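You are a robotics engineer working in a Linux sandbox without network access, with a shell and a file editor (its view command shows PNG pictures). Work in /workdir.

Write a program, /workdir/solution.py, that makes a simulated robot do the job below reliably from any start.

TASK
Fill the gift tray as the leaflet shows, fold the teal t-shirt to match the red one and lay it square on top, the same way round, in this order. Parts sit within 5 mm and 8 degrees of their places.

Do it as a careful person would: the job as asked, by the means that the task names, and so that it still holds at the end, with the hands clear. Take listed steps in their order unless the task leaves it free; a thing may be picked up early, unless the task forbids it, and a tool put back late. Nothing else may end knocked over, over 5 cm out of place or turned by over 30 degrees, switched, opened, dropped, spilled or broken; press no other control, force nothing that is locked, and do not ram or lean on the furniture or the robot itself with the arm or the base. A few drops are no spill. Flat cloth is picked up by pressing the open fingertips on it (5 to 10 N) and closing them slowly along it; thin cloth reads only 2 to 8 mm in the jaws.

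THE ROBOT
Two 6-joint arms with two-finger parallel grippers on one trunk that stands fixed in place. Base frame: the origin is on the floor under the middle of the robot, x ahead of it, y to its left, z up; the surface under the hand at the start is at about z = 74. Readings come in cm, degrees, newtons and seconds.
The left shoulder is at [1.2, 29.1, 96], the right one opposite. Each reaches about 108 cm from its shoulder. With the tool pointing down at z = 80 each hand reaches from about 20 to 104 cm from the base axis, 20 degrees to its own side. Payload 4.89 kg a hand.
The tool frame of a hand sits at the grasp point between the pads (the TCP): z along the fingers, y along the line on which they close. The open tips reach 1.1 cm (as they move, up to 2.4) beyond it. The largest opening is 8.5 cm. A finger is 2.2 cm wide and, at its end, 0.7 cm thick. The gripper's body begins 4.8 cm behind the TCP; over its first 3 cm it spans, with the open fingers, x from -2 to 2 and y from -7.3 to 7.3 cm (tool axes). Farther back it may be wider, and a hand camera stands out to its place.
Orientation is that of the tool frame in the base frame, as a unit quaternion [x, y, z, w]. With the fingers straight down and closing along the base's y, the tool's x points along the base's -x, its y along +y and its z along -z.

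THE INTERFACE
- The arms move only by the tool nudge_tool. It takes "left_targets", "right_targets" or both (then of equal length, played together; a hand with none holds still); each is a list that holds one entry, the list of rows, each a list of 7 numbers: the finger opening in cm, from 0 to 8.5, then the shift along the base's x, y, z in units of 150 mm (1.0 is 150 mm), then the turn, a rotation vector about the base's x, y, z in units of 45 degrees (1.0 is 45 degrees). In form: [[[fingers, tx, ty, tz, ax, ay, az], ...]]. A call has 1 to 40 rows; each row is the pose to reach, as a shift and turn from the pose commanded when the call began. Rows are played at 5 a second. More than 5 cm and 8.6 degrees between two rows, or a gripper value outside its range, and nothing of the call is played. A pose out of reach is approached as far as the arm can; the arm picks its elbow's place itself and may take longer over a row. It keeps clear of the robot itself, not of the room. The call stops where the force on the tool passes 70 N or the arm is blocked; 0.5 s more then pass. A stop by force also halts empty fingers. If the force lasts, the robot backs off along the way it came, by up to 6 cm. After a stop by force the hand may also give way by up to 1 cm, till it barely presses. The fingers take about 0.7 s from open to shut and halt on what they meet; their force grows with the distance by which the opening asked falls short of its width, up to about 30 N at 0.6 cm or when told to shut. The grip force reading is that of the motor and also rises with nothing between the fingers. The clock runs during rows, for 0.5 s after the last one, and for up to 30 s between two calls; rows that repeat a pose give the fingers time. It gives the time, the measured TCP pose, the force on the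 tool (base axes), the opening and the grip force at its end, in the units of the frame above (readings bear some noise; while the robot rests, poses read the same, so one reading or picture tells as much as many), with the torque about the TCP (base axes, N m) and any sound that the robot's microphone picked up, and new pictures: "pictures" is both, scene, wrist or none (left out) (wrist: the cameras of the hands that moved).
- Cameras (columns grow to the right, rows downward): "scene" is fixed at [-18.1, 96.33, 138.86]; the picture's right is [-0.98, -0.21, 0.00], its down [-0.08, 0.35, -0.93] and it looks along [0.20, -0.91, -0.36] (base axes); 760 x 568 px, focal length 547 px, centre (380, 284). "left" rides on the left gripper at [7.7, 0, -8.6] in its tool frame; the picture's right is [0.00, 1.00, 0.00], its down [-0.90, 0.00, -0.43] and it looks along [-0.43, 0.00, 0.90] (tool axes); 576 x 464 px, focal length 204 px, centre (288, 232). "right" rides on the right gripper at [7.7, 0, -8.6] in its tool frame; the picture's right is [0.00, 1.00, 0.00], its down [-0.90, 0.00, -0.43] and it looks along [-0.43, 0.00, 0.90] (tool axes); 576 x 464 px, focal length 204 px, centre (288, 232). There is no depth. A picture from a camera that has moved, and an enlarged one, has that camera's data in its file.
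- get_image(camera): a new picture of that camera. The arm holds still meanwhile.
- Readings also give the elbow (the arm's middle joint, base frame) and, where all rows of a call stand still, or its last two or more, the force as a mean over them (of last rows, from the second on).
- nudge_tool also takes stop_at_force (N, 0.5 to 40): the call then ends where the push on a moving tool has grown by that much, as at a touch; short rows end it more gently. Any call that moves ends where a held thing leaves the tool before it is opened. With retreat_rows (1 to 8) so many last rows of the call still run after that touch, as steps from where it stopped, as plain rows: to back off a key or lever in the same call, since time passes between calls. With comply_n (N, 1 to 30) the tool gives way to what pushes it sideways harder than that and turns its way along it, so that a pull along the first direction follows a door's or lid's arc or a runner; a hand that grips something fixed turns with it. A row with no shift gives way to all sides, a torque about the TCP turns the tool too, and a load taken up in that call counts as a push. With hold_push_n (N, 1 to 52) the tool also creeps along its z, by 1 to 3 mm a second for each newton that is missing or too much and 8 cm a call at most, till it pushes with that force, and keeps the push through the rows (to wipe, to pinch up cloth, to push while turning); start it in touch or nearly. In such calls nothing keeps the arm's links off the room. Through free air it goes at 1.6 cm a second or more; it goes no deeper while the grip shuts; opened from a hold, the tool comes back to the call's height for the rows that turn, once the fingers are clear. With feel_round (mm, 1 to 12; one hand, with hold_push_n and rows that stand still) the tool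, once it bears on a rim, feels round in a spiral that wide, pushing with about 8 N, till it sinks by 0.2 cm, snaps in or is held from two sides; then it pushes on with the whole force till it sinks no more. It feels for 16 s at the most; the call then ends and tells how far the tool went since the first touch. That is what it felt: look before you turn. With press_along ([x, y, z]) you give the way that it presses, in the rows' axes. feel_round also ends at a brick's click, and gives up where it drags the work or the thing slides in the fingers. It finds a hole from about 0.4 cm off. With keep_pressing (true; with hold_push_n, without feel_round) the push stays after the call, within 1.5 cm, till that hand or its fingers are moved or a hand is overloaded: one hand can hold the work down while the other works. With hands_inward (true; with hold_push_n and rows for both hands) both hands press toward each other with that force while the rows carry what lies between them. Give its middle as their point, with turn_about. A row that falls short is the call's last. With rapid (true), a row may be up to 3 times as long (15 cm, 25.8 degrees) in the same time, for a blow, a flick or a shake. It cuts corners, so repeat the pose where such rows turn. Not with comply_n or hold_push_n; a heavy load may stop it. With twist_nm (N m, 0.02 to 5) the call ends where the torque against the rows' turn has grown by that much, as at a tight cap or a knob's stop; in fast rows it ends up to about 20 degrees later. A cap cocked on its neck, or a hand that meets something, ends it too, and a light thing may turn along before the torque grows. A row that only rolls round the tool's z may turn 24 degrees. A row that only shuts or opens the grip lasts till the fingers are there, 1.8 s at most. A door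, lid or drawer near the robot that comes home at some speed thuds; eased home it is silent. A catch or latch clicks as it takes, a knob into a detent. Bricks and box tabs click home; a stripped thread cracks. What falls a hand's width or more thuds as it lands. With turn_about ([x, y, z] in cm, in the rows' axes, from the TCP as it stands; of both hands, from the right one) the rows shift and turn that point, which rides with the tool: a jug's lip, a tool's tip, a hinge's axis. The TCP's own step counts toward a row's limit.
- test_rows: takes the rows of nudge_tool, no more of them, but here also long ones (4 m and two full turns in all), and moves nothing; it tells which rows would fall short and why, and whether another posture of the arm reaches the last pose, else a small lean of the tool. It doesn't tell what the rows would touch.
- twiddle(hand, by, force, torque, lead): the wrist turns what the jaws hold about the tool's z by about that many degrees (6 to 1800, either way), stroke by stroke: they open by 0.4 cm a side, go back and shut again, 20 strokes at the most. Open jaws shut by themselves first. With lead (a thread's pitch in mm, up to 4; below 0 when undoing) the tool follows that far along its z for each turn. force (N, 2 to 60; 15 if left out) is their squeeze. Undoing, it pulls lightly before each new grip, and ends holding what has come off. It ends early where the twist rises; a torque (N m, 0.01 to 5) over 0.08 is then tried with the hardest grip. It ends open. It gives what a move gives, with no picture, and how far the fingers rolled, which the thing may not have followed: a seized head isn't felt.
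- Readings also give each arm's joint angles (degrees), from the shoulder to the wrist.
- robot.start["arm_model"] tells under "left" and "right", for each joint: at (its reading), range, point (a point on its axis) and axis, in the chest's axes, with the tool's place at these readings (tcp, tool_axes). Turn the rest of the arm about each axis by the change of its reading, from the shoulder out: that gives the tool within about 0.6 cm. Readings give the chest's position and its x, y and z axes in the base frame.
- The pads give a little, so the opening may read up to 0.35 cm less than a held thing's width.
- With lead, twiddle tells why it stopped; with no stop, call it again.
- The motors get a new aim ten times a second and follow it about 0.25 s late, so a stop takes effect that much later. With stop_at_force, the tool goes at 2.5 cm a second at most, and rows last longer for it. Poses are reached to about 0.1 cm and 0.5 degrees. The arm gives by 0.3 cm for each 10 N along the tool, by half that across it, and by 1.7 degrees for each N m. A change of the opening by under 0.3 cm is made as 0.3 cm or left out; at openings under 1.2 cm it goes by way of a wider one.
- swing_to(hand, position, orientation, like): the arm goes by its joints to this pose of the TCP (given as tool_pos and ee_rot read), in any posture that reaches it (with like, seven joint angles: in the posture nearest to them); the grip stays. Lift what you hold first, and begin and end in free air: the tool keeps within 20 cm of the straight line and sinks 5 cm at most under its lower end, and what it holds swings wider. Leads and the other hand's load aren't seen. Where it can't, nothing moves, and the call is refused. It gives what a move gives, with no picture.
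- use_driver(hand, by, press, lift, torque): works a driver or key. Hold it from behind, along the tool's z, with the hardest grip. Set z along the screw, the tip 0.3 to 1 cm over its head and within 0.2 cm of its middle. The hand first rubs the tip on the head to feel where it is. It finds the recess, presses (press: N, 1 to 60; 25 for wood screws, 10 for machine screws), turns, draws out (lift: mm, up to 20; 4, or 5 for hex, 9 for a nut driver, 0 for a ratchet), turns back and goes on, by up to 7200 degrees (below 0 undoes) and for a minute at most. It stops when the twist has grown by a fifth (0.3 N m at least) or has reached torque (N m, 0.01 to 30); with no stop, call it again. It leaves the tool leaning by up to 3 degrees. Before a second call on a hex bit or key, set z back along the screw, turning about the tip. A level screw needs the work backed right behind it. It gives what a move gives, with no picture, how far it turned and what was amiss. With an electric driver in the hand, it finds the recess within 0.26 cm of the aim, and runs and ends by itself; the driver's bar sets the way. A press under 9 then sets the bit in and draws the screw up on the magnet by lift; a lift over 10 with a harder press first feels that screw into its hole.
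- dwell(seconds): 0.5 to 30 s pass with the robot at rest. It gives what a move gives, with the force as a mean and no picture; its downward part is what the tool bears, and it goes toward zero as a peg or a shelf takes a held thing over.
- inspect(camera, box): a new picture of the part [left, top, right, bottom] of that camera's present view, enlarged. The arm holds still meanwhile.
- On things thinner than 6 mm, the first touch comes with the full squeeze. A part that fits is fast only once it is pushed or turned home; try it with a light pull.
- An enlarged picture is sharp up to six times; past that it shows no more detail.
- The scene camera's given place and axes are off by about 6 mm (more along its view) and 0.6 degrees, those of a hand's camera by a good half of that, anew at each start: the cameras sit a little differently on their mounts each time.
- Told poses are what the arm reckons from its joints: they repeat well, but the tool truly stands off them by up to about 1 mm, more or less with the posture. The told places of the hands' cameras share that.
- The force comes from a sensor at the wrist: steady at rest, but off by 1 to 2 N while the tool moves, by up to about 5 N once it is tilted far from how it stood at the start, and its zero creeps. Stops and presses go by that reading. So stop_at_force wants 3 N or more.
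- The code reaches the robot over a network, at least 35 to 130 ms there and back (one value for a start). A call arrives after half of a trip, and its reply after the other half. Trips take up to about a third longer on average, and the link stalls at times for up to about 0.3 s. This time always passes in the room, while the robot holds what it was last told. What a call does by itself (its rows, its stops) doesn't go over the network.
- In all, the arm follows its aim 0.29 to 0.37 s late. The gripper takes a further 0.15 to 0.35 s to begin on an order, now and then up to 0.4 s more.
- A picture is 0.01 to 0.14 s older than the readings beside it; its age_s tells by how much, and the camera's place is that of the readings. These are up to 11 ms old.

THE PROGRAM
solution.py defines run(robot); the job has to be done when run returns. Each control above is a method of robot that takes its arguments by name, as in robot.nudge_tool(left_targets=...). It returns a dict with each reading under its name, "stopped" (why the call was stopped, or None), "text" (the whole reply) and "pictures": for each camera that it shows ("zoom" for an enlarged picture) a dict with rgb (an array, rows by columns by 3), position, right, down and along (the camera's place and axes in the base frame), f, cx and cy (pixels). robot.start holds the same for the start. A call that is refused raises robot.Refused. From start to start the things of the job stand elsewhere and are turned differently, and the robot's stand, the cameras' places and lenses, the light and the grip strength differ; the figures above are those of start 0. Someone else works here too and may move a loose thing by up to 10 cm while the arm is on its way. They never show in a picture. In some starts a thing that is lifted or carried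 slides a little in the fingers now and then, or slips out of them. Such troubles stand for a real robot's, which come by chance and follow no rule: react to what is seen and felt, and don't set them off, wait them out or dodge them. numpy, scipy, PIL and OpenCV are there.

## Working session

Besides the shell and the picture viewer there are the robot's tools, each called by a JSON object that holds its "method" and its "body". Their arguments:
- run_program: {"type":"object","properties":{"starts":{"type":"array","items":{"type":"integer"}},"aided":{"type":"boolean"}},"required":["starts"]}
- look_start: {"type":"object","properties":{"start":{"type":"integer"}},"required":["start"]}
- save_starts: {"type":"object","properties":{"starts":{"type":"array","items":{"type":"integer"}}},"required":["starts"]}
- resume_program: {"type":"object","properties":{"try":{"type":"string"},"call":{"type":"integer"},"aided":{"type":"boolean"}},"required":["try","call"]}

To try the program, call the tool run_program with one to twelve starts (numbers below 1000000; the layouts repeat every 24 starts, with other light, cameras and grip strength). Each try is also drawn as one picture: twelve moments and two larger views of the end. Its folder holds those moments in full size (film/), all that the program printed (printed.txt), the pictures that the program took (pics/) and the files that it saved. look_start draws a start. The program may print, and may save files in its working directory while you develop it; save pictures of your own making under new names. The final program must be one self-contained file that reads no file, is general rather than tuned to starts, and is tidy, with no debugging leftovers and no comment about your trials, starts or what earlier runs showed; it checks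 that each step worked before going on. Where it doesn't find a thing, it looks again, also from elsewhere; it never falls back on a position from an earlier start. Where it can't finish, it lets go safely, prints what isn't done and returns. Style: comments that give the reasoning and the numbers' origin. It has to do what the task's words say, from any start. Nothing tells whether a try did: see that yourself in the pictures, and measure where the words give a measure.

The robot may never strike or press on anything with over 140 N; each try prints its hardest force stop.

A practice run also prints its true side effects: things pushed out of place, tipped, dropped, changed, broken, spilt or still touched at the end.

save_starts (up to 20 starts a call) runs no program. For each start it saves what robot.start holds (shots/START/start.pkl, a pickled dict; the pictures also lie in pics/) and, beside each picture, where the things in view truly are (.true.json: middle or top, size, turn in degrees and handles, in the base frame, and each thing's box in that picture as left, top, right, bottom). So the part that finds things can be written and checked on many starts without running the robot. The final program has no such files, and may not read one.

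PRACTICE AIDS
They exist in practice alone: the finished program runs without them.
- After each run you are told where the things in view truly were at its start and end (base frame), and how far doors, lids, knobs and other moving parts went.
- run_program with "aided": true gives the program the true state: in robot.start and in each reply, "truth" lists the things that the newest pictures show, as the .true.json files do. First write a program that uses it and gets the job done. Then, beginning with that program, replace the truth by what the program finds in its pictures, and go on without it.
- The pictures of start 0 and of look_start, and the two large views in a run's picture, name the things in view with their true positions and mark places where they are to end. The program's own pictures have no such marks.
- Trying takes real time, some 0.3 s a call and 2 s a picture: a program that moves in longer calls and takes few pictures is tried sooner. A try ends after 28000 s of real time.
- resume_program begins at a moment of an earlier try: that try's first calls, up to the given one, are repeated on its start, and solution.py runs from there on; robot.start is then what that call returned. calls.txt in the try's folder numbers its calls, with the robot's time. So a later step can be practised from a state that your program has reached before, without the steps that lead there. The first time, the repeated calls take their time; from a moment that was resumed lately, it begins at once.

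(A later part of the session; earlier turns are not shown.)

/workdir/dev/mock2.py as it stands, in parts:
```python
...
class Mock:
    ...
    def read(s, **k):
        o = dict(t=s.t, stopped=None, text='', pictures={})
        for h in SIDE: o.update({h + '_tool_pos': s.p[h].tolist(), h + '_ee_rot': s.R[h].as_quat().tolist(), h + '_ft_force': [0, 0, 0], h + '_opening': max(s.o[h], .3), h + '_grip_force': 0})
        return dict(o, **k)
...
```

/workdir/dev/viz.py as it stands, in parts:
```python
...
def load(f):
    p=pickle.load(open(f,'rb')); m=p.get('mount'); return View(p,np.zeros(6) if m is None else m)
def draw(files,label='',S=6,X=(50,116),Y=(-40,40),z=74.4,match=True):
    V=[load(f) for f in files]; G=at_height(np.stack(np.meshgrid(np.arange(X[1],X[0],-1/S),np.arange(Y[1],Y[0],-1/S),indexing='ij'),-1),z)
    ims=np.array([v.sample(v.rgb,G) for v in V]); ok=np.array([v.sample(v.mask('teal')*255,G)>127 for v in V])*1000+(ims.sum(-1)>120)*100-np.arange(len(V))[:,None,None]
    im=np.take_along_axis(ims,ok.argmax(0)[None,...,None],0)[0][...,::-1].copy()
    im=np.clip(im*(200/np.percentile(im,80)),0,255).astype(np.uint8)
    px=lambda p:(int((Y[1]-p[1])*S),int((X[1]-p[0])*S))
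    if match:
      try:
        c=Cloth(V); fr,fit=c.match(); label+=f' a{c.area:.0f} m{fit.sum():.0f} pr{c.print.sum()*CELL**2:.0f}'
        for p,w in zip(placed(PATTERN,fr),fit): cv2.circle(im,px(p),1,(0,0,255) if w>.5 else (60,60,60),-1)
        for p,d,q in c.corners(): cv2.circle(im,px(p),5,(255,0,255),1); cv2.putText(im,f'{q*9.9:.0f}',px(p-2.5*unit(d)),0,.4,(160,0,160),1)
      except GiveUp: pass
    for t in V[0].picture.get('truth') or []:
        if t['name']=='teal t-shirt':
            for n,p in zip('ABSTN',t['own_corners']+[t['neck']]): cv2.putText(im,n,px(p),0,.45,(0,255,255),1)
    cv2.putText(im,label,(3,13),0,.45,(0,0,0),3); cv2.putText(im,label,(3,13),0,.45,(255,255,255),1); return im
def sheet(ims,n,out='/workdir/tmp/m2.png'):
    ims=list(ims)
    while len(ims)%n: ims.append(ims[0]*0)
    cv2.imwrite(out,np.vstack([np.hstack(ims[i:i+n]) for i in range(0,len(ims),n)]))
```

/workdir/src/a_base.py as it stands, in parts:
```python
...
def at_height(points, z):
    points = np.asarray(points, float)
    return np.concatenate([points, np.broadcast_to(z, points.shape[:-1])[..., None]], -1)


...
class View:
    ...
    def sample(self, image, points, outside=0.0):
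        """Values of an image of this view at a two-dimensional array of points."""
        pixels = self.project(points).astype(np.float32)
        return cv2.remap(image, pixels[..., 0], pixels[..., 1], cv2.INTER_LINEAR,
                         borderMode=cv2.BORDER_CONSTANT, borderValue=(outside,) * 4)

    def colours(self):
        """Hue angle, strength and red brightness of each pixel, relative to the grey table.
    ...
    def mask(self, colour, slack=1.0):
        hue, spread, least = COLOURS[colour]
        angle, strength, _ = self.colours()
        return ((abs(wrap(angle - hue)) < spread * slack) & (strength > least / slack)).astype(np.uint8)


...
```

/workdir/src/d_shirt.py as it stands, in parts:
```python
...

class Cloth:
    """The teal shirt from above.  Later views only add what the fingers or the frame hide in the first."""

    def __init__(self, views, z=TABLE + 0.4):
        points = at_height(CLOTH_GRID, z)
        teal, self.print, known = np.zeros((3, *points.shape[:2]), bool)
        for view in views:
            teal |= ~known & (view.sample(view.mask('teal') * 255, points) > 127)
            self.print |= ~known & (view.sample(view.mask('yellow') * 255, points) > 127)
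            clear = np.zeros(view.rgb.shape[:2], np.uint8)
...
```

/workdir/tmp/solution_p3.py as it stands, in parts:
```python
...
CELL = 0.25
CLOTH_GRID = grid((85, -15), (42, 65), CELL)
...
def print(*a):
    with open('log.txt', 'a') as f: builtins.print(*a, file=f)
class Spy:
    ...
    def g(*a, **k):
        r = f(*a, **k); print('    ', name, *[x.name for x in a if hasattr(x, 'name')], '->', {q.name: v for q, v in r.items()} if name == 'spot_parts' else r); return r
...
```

```bash
cd /workdir && awk '/FILLED/{n++} n>=1' runs/015_start5/log.txt | cut -c1-290 | sed -n 18,48p
```

```text
#168 t254.6 r703 lowest_corner<shake_out<lay_out | l [80.0, -6.8, 137.4] F[-0.5, -0.8, 1.6] o0.41 g25.9 
#169 t259.9 r752 lowest_corner<shake_out<lay_out | l [80.6, 30.1, 96.2] F[-0.3, -0.6, 0.6] o0.41 g26.3 | r [86.8, -14.0, 104.0] F[-0.2, 0.1, 0.5] o8.51 g0.0 
#170 pic 077_lowest_corner_r
#171 test every row is in reach
#172 t263.0 r795 pinch<lowest_corner<shake_out<lay_out | r [83.2, 8.5, 76.8] F[1.8, 1.8, 13.3] o4.74 g2.7 
#173 t265.1 r831 pinch<lowest_corner<shake_out | r [83.9, 9.4, 77.0] F[-0.3, 0.6, 9.8] o0.3 g25.5  right hand out of reach, approached as far as the arm can: row 3 (row 3: joint 3 at its end (1 is at the shoulder); short by 1.0 cm and 0.0 degrees)
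a move was cut short
#174 t267.0 r864 let_go<lay_out<fold<run | l [80.6, 30.2, 96.2] F[0.0, -0.5, 0.5] o0.41 g25.4 
#175 t268.2 r889 let_go<lay_out<fold<run | r [83.7, 9.2, 80.9] F[0.0, 0.6, -0.6] o0.3 g25.6  right hand out of reach, approached as far as the arm can: row 2 (row 2: joint 3 at its end (1 is at the shoulder); short by 4.5 cm and 0.0 degrees)
#176 t270.6 r940 let_go<lay_out<fold<run | l [82.5, 12.3, 113.7] F[1.3, 4.6, 4.4] o0.44 g26.0  left hand out of reach, approached as far as the arm can: row 8 (row 8: the arm would meet the other arm; short by 1.3 cm and 0.0 degrees)
#177 t274.1 r1006 let_go<lay_out<fold<run | l [82.4, 12.4, 113.9] F[-0.2, -0.1, 0.3] o8.51 g0.0 
#178 t275.4 r1025 let_go<lay_out<fold<run | l [82.4, 12.2, 118.6] F[-0.7, 0.1, 0.5] o8.51 g0.1  left hand out of reach, approached as far as the arm can: row 2 (row 2: joint 3 at its end (1 is at the shoulder); short by 0.9 cm and 0.0 degrees)
#179 t276.6 r1045 let_go<lay_out<fold<run | r [83.4, 5.3, 87.4] F[0.3, 0.0, -0.1] o0.3 g25.8  right hand out of reach, approached as far as the arm can: row 2 (row 2: the arm would meet the other arm; short by 0.6 cm and 1.0 degrees)
#180 t278.8 r1065 let_go<lay_out<fold<run | r [83.4, 5.3, 87.4] F[0.3, 0.1, 0.2] o8.51 g0.1 
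#181 t279.8 r1067 let_go<lay_out<fold<run | r [83.4, 5.3, 87.4] F[0.4, 0.1, 0.3] o8.51 g0.1  right hand out of reach, approached as far as the arm can: row 1 (row 1: the arm would meet the other arm; short by 3.0 cm and 0.0 degrees)
#182 t280.6 r1068 scan<scan<lay_out<fold | l [82.4, 12.3, 118.5] F[-0.4, -0.1, 0.4] o8.51 g0.0 | r [83.5, 5.3, 87.4] F[0.9, -0.6, -0.1] o8.51 g0.0 stopped in row 1 (left hand): the arm was blocked (arm near the other arm); the commanded  left hand out of reach, approached as far as the arm
#183 pic 078_scan_r
#184 t281.5 r1070 scan<scan<lay_out<fold | l [82.4, 12.3, 118.4] F[-0.4, 0.0, 0.3] o8.51 g0.0 | r [83.4, 5.3, 87.4] F[-0.1, 0.7, 0.5] o8.51 g0.0 stopped in row 1 (left hand): the arm was blocked (arm near the other arm); the commanded  left hand out of reach, approached as far as the arm c
#185 pic 079_scan_r
SCAN area 436.125 [([[81.8, 16.0, 74.2], [79.6, 4.0, 74.2], [93.6, 26.0, 76.1], [92.8, 20.6, 74.1]], [80.7, 25.2, 74.2], 0.28, 80.6)]
SIDE 27.262119532256072 None
#186 t283.5 r1075 pinch<shake_out<lay_out<fold | l [82.4, 12.3, 118.5] F[0.0, 1.1, 2.5] o4.51 g0.0  left hand out of reach, approached as far as the arm can: row 1 (row 1: the arm would meet the other arm; short by 4.1 cm and 5.0 degrees)
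the way to the cloth was blocked
#187 t284.5 r1076 let_go<lay_out<fold<run | l [82.4, 12.3, 118.5] F[-0.2, 1.1, 2.5] o4.51 g0.0 
#188 t285.5 r1077 let_go<lay_out<fold<run | r [83.4, 5.3, 87.4] F[-0.7, 1.1, 0.6] o8.51 g0.0 
#189 t287.3 r1079 let_go<lay_out<fold<run | l [82.4, 12.3, 118.5] F[-0.3, -0.3, 0.4] o8.51 g0.0 
#190 t288.3 r1080 let_go<lay_out<fold<run | l [82.3, 12.3, 118.8] F[-0.5, 0.0, 0.2] o8.51 g0.1  left hand out of reach, approached as far as the arm can: row 1 (row 1: joint 3 at its end (1 is at the shoulder); short by 2.7 cm and 0.0 degrees)
#191 t289.5 r1081 let_go<lay_out<fold<run | r [83.4, 5.3, 87.4] F[-0.3, 0.4, 0.5] o8.51 g0.1 
#192 t290.5 r1083 let_go<lay_out<fold<run | r [83.4, 5.3, 87.7] F[-0.3, -0.5, 0.2] o8.51 g0.0  right hand out of reach, approached as far as the arm can: row 1 (row 1: the arm would meet the other arm; short by 2.6 cm and 0.0 degrees)
#193 t291.2 r1084 scan<scan<lay_out<fold | l [82.3, 12.3, 118.8] F[-0.3, -0.1, 0.1] o8.51 g0.1 | r [83.4, 5.3, 87.8] F[-0.1, -0.5, 0.2] o8.51 g0.0 stopped in row 1 (left hand): the arm was blocked (arm near the other arm); the commanded  left hand out of reach, approached as far as the arm
#194 pic 080_scan_r
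```

```bash
cd /workdir && cat > tmp/t.py <<'E'
exec(open('/workdir/dev/viz.py').read())
ims=[]
for s in (0,1,2,4,6,7,9,11):
    fs=sorted(glob.glob(f'/workdir/runs/015_start{s}/*_scan_r.pkl'))[:2]
    t=[t for t in load(fs[0]).picture['truth'] if t['name']=='teal t-shirt'][0]; c=np.round(t['centre'])
    ims.append(draw(fs,f'{s} {c}',S=11,X=(c[0]-18,c[0]+18),Y=(c[1]-18,c[1]+18)))
sheet(ims,4)
E
python3 tmp/t.py
```

```text
(no output)
```

View /workdir/tmp/m2.png

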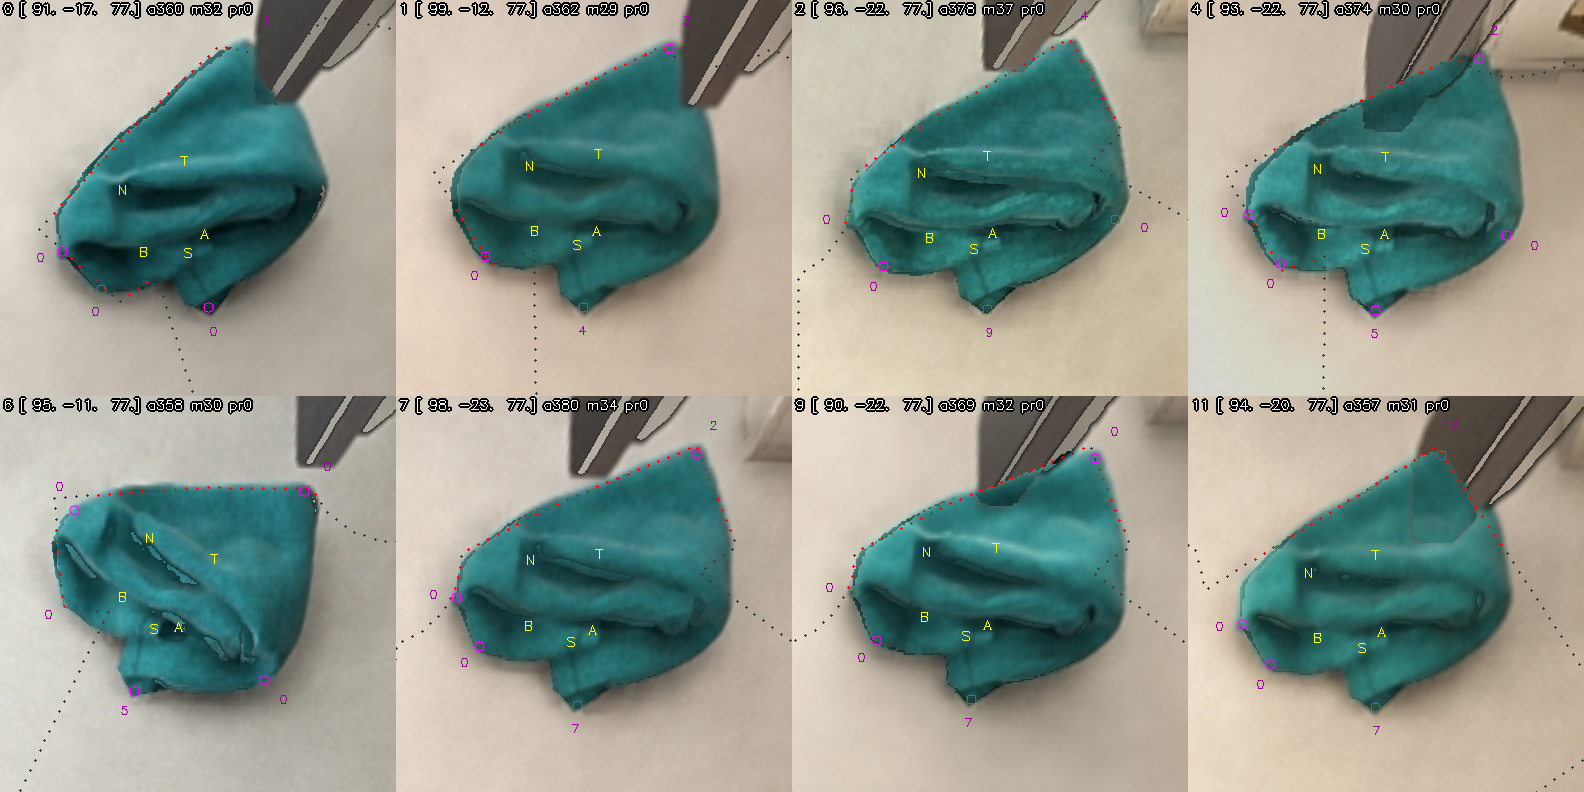

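```bash
cd /workdir && cat > tmp/t.py <<'E'
exec(open('/workdir/dev/viz.py').read())
ims=[]
def holes(v,slack=1):
    t=v.mask('teal',slack); t=cv2.morphologyEx(t,cv2.MORPH_OPEN,np.ones((2,2),np.uint8))
    h=(ndimage.binary_fill_holes(t)&(t==0)&(v.colours()[2]>-0.9)).astype(np.uint8)
    G=at_height(CLOTH_GRID,74.4); return h,(v.sample(h*255,G)>100).sum()*CELL**2
for f in sorted(glob.glob('/workdir/runs/015_start*/*_lay_by_side_*.pkl')):
    n=int(f.split('/')[-1][:3]); g=glob.glob(f.rsplit('/',1)[0]+f'/{n+2:03d}_scan_r.pkl')
    if not g: continue
    v,w=load(f),load(g[0]); t=[t for t in w.picture['truth'] if t['name']=='teal t-shirt'][0]; A,B,S,T=np.array(t['own_corners'])[:,:2]
    N=np.array(t['neck'][:2]); d=N-(A+B)/2; up=np.sign(d[0]*(B-A)[1]-d[1]*(B-A)[0])
    (h,a),(k,b)=holes(v),holes(w); print(f[-36:],up,a,b)
    im=v.rgb[...,::-1].copy(); im[h>0]=(255,0,255); im=cv2.resize(im,None,fx=.55,fy=.55,interpolation=cv2.INTER_AREA); cv2.putText(im,f'{f.split("start")[1][:6]} {up} {a:.0f}',(3,13),0,.45,(0,0,255),1); ims.append(im)
sheet(ims,5)
E
python3 tmp/t.py
```

```text
uns/015_start1/079_lay_by_side_r.pkl 1.0 9.625 0.0
uns/015_start1/096_lay_by_side_r.pkl -1.0 28.6875 0.0
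ns/015_start10/078_lay_by_side_l.pkl 1.0 15.125 0.0
ns/015_start11/073_lay_by_side_l.pkl -1.0 16.5625 1.8125
ns/015_start11/078_lay_by_side_l.pkl 1.0 28.5 0.0
uns/015_start2/096_lay_by_side_l.pkl 1.0 10.8125 0.0
uns/015_start4/078_lay_by_side_l.pkl -1.0 100.8125 3.375
uns/015_start9/097_lay_by_side_l.pkl 1.0 3.875 0.0
```

View /workdir/tmp/m2.png

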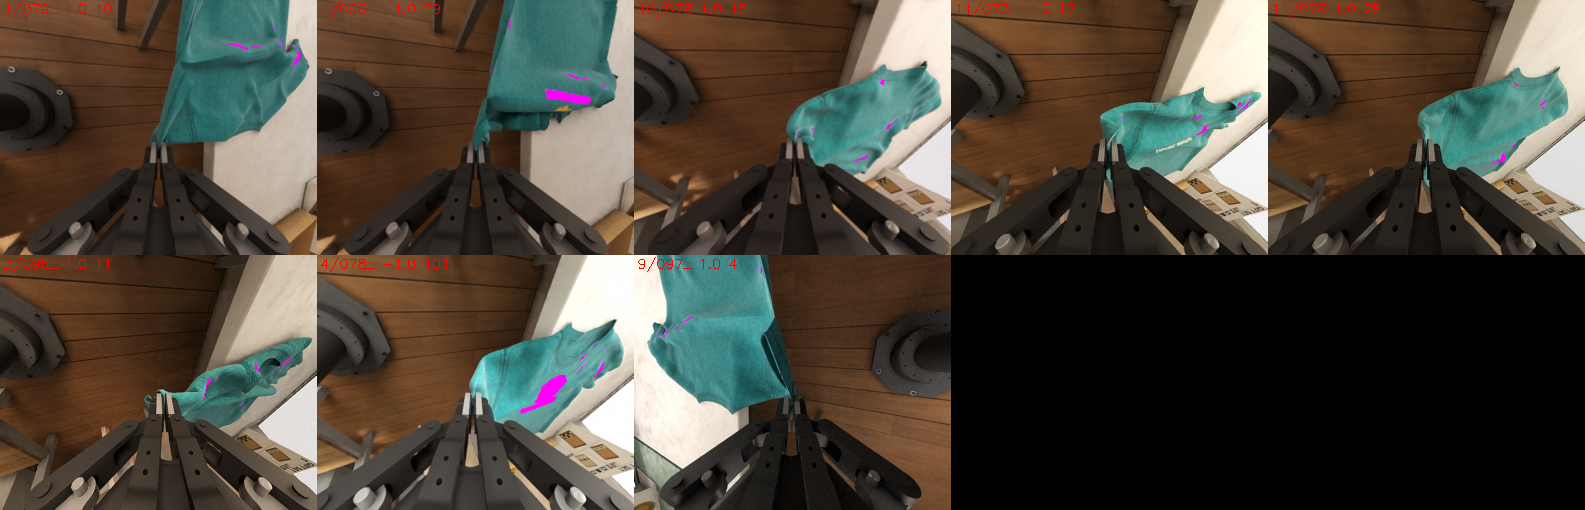

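```bash
cd /workdir && python3 - <<'E'
s=open('src/d_shirt.py').read()
s=s.replace('''class Cloth:
''','''def print_mask(view):
    """The print, which is on the front only: white and yellow with teal all round.  Sheen on a
    wrinkle is pale too, but stays bluish."""
    hue, strength, brightness = view.colours()
    teal = cv2.morphologyEx(view.mask('teal'), cv2.MORPH_OPEN, np.ones((2, 2), np.uint8))
    inside = ndimage.binary_fill_holes(cv2.morphologyEx(teal, cv2.MORPH_CLOSE, np.ones((11, 11), np.uint8)))
    inside = ndimage.binary_erosion(inside, iterations=3)
    return (inside & (strength * np.cos(np.radians(hue)) > -0.2) & (brightness > -0.8)).astype(np.uint8)


class Cloth:
''',1)
open('src/d_shirt.py','w').write(s)
s=open('tmp/t.py').read()
a=s.index("    t=v.mask('teal',slack)"); b=s.index("    G=at_height(CLOTH")
s=s[:a]+"    h=print_mask(v)\n"+s[b:]
s=s.replace("print(f[-36:],up,a,b)","print(f[-36:],up,a,b,h.sum(),k.sum())")
open('tmp/t.py','w').write(s)
E
python3 tmp/t.py
```

```text
uns/015_start1/079_lay_by_side_r.pkl 1.0 0.0 0.8125 0 16
uns/015_start1/096_lay_by_side_r.pkl -1.0 21.1875 0.0 1032 0
ns/015_start10/078_lay_by_side_l.pkl 1.0 0.1875 0.0 13 0
ns/015_start11/073_lay_by_side_l.pkl -1.0 13.875 0.6875 260 21
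ns/015_start11/078_lay_by_side_l.pkl 1.0 0.0 0.0 0 0
uns/015_start2/096_lay_by_side_l.pkl 1.0 2.875 0.0 24 0
uns/015_start4/078_lay_by_side_l.pkl -1.0 59.9375 2.5625 1414 61
uns/015_start9/097_lay_by_side_l.pkl 1.0 0.0 0.0 0 0
```

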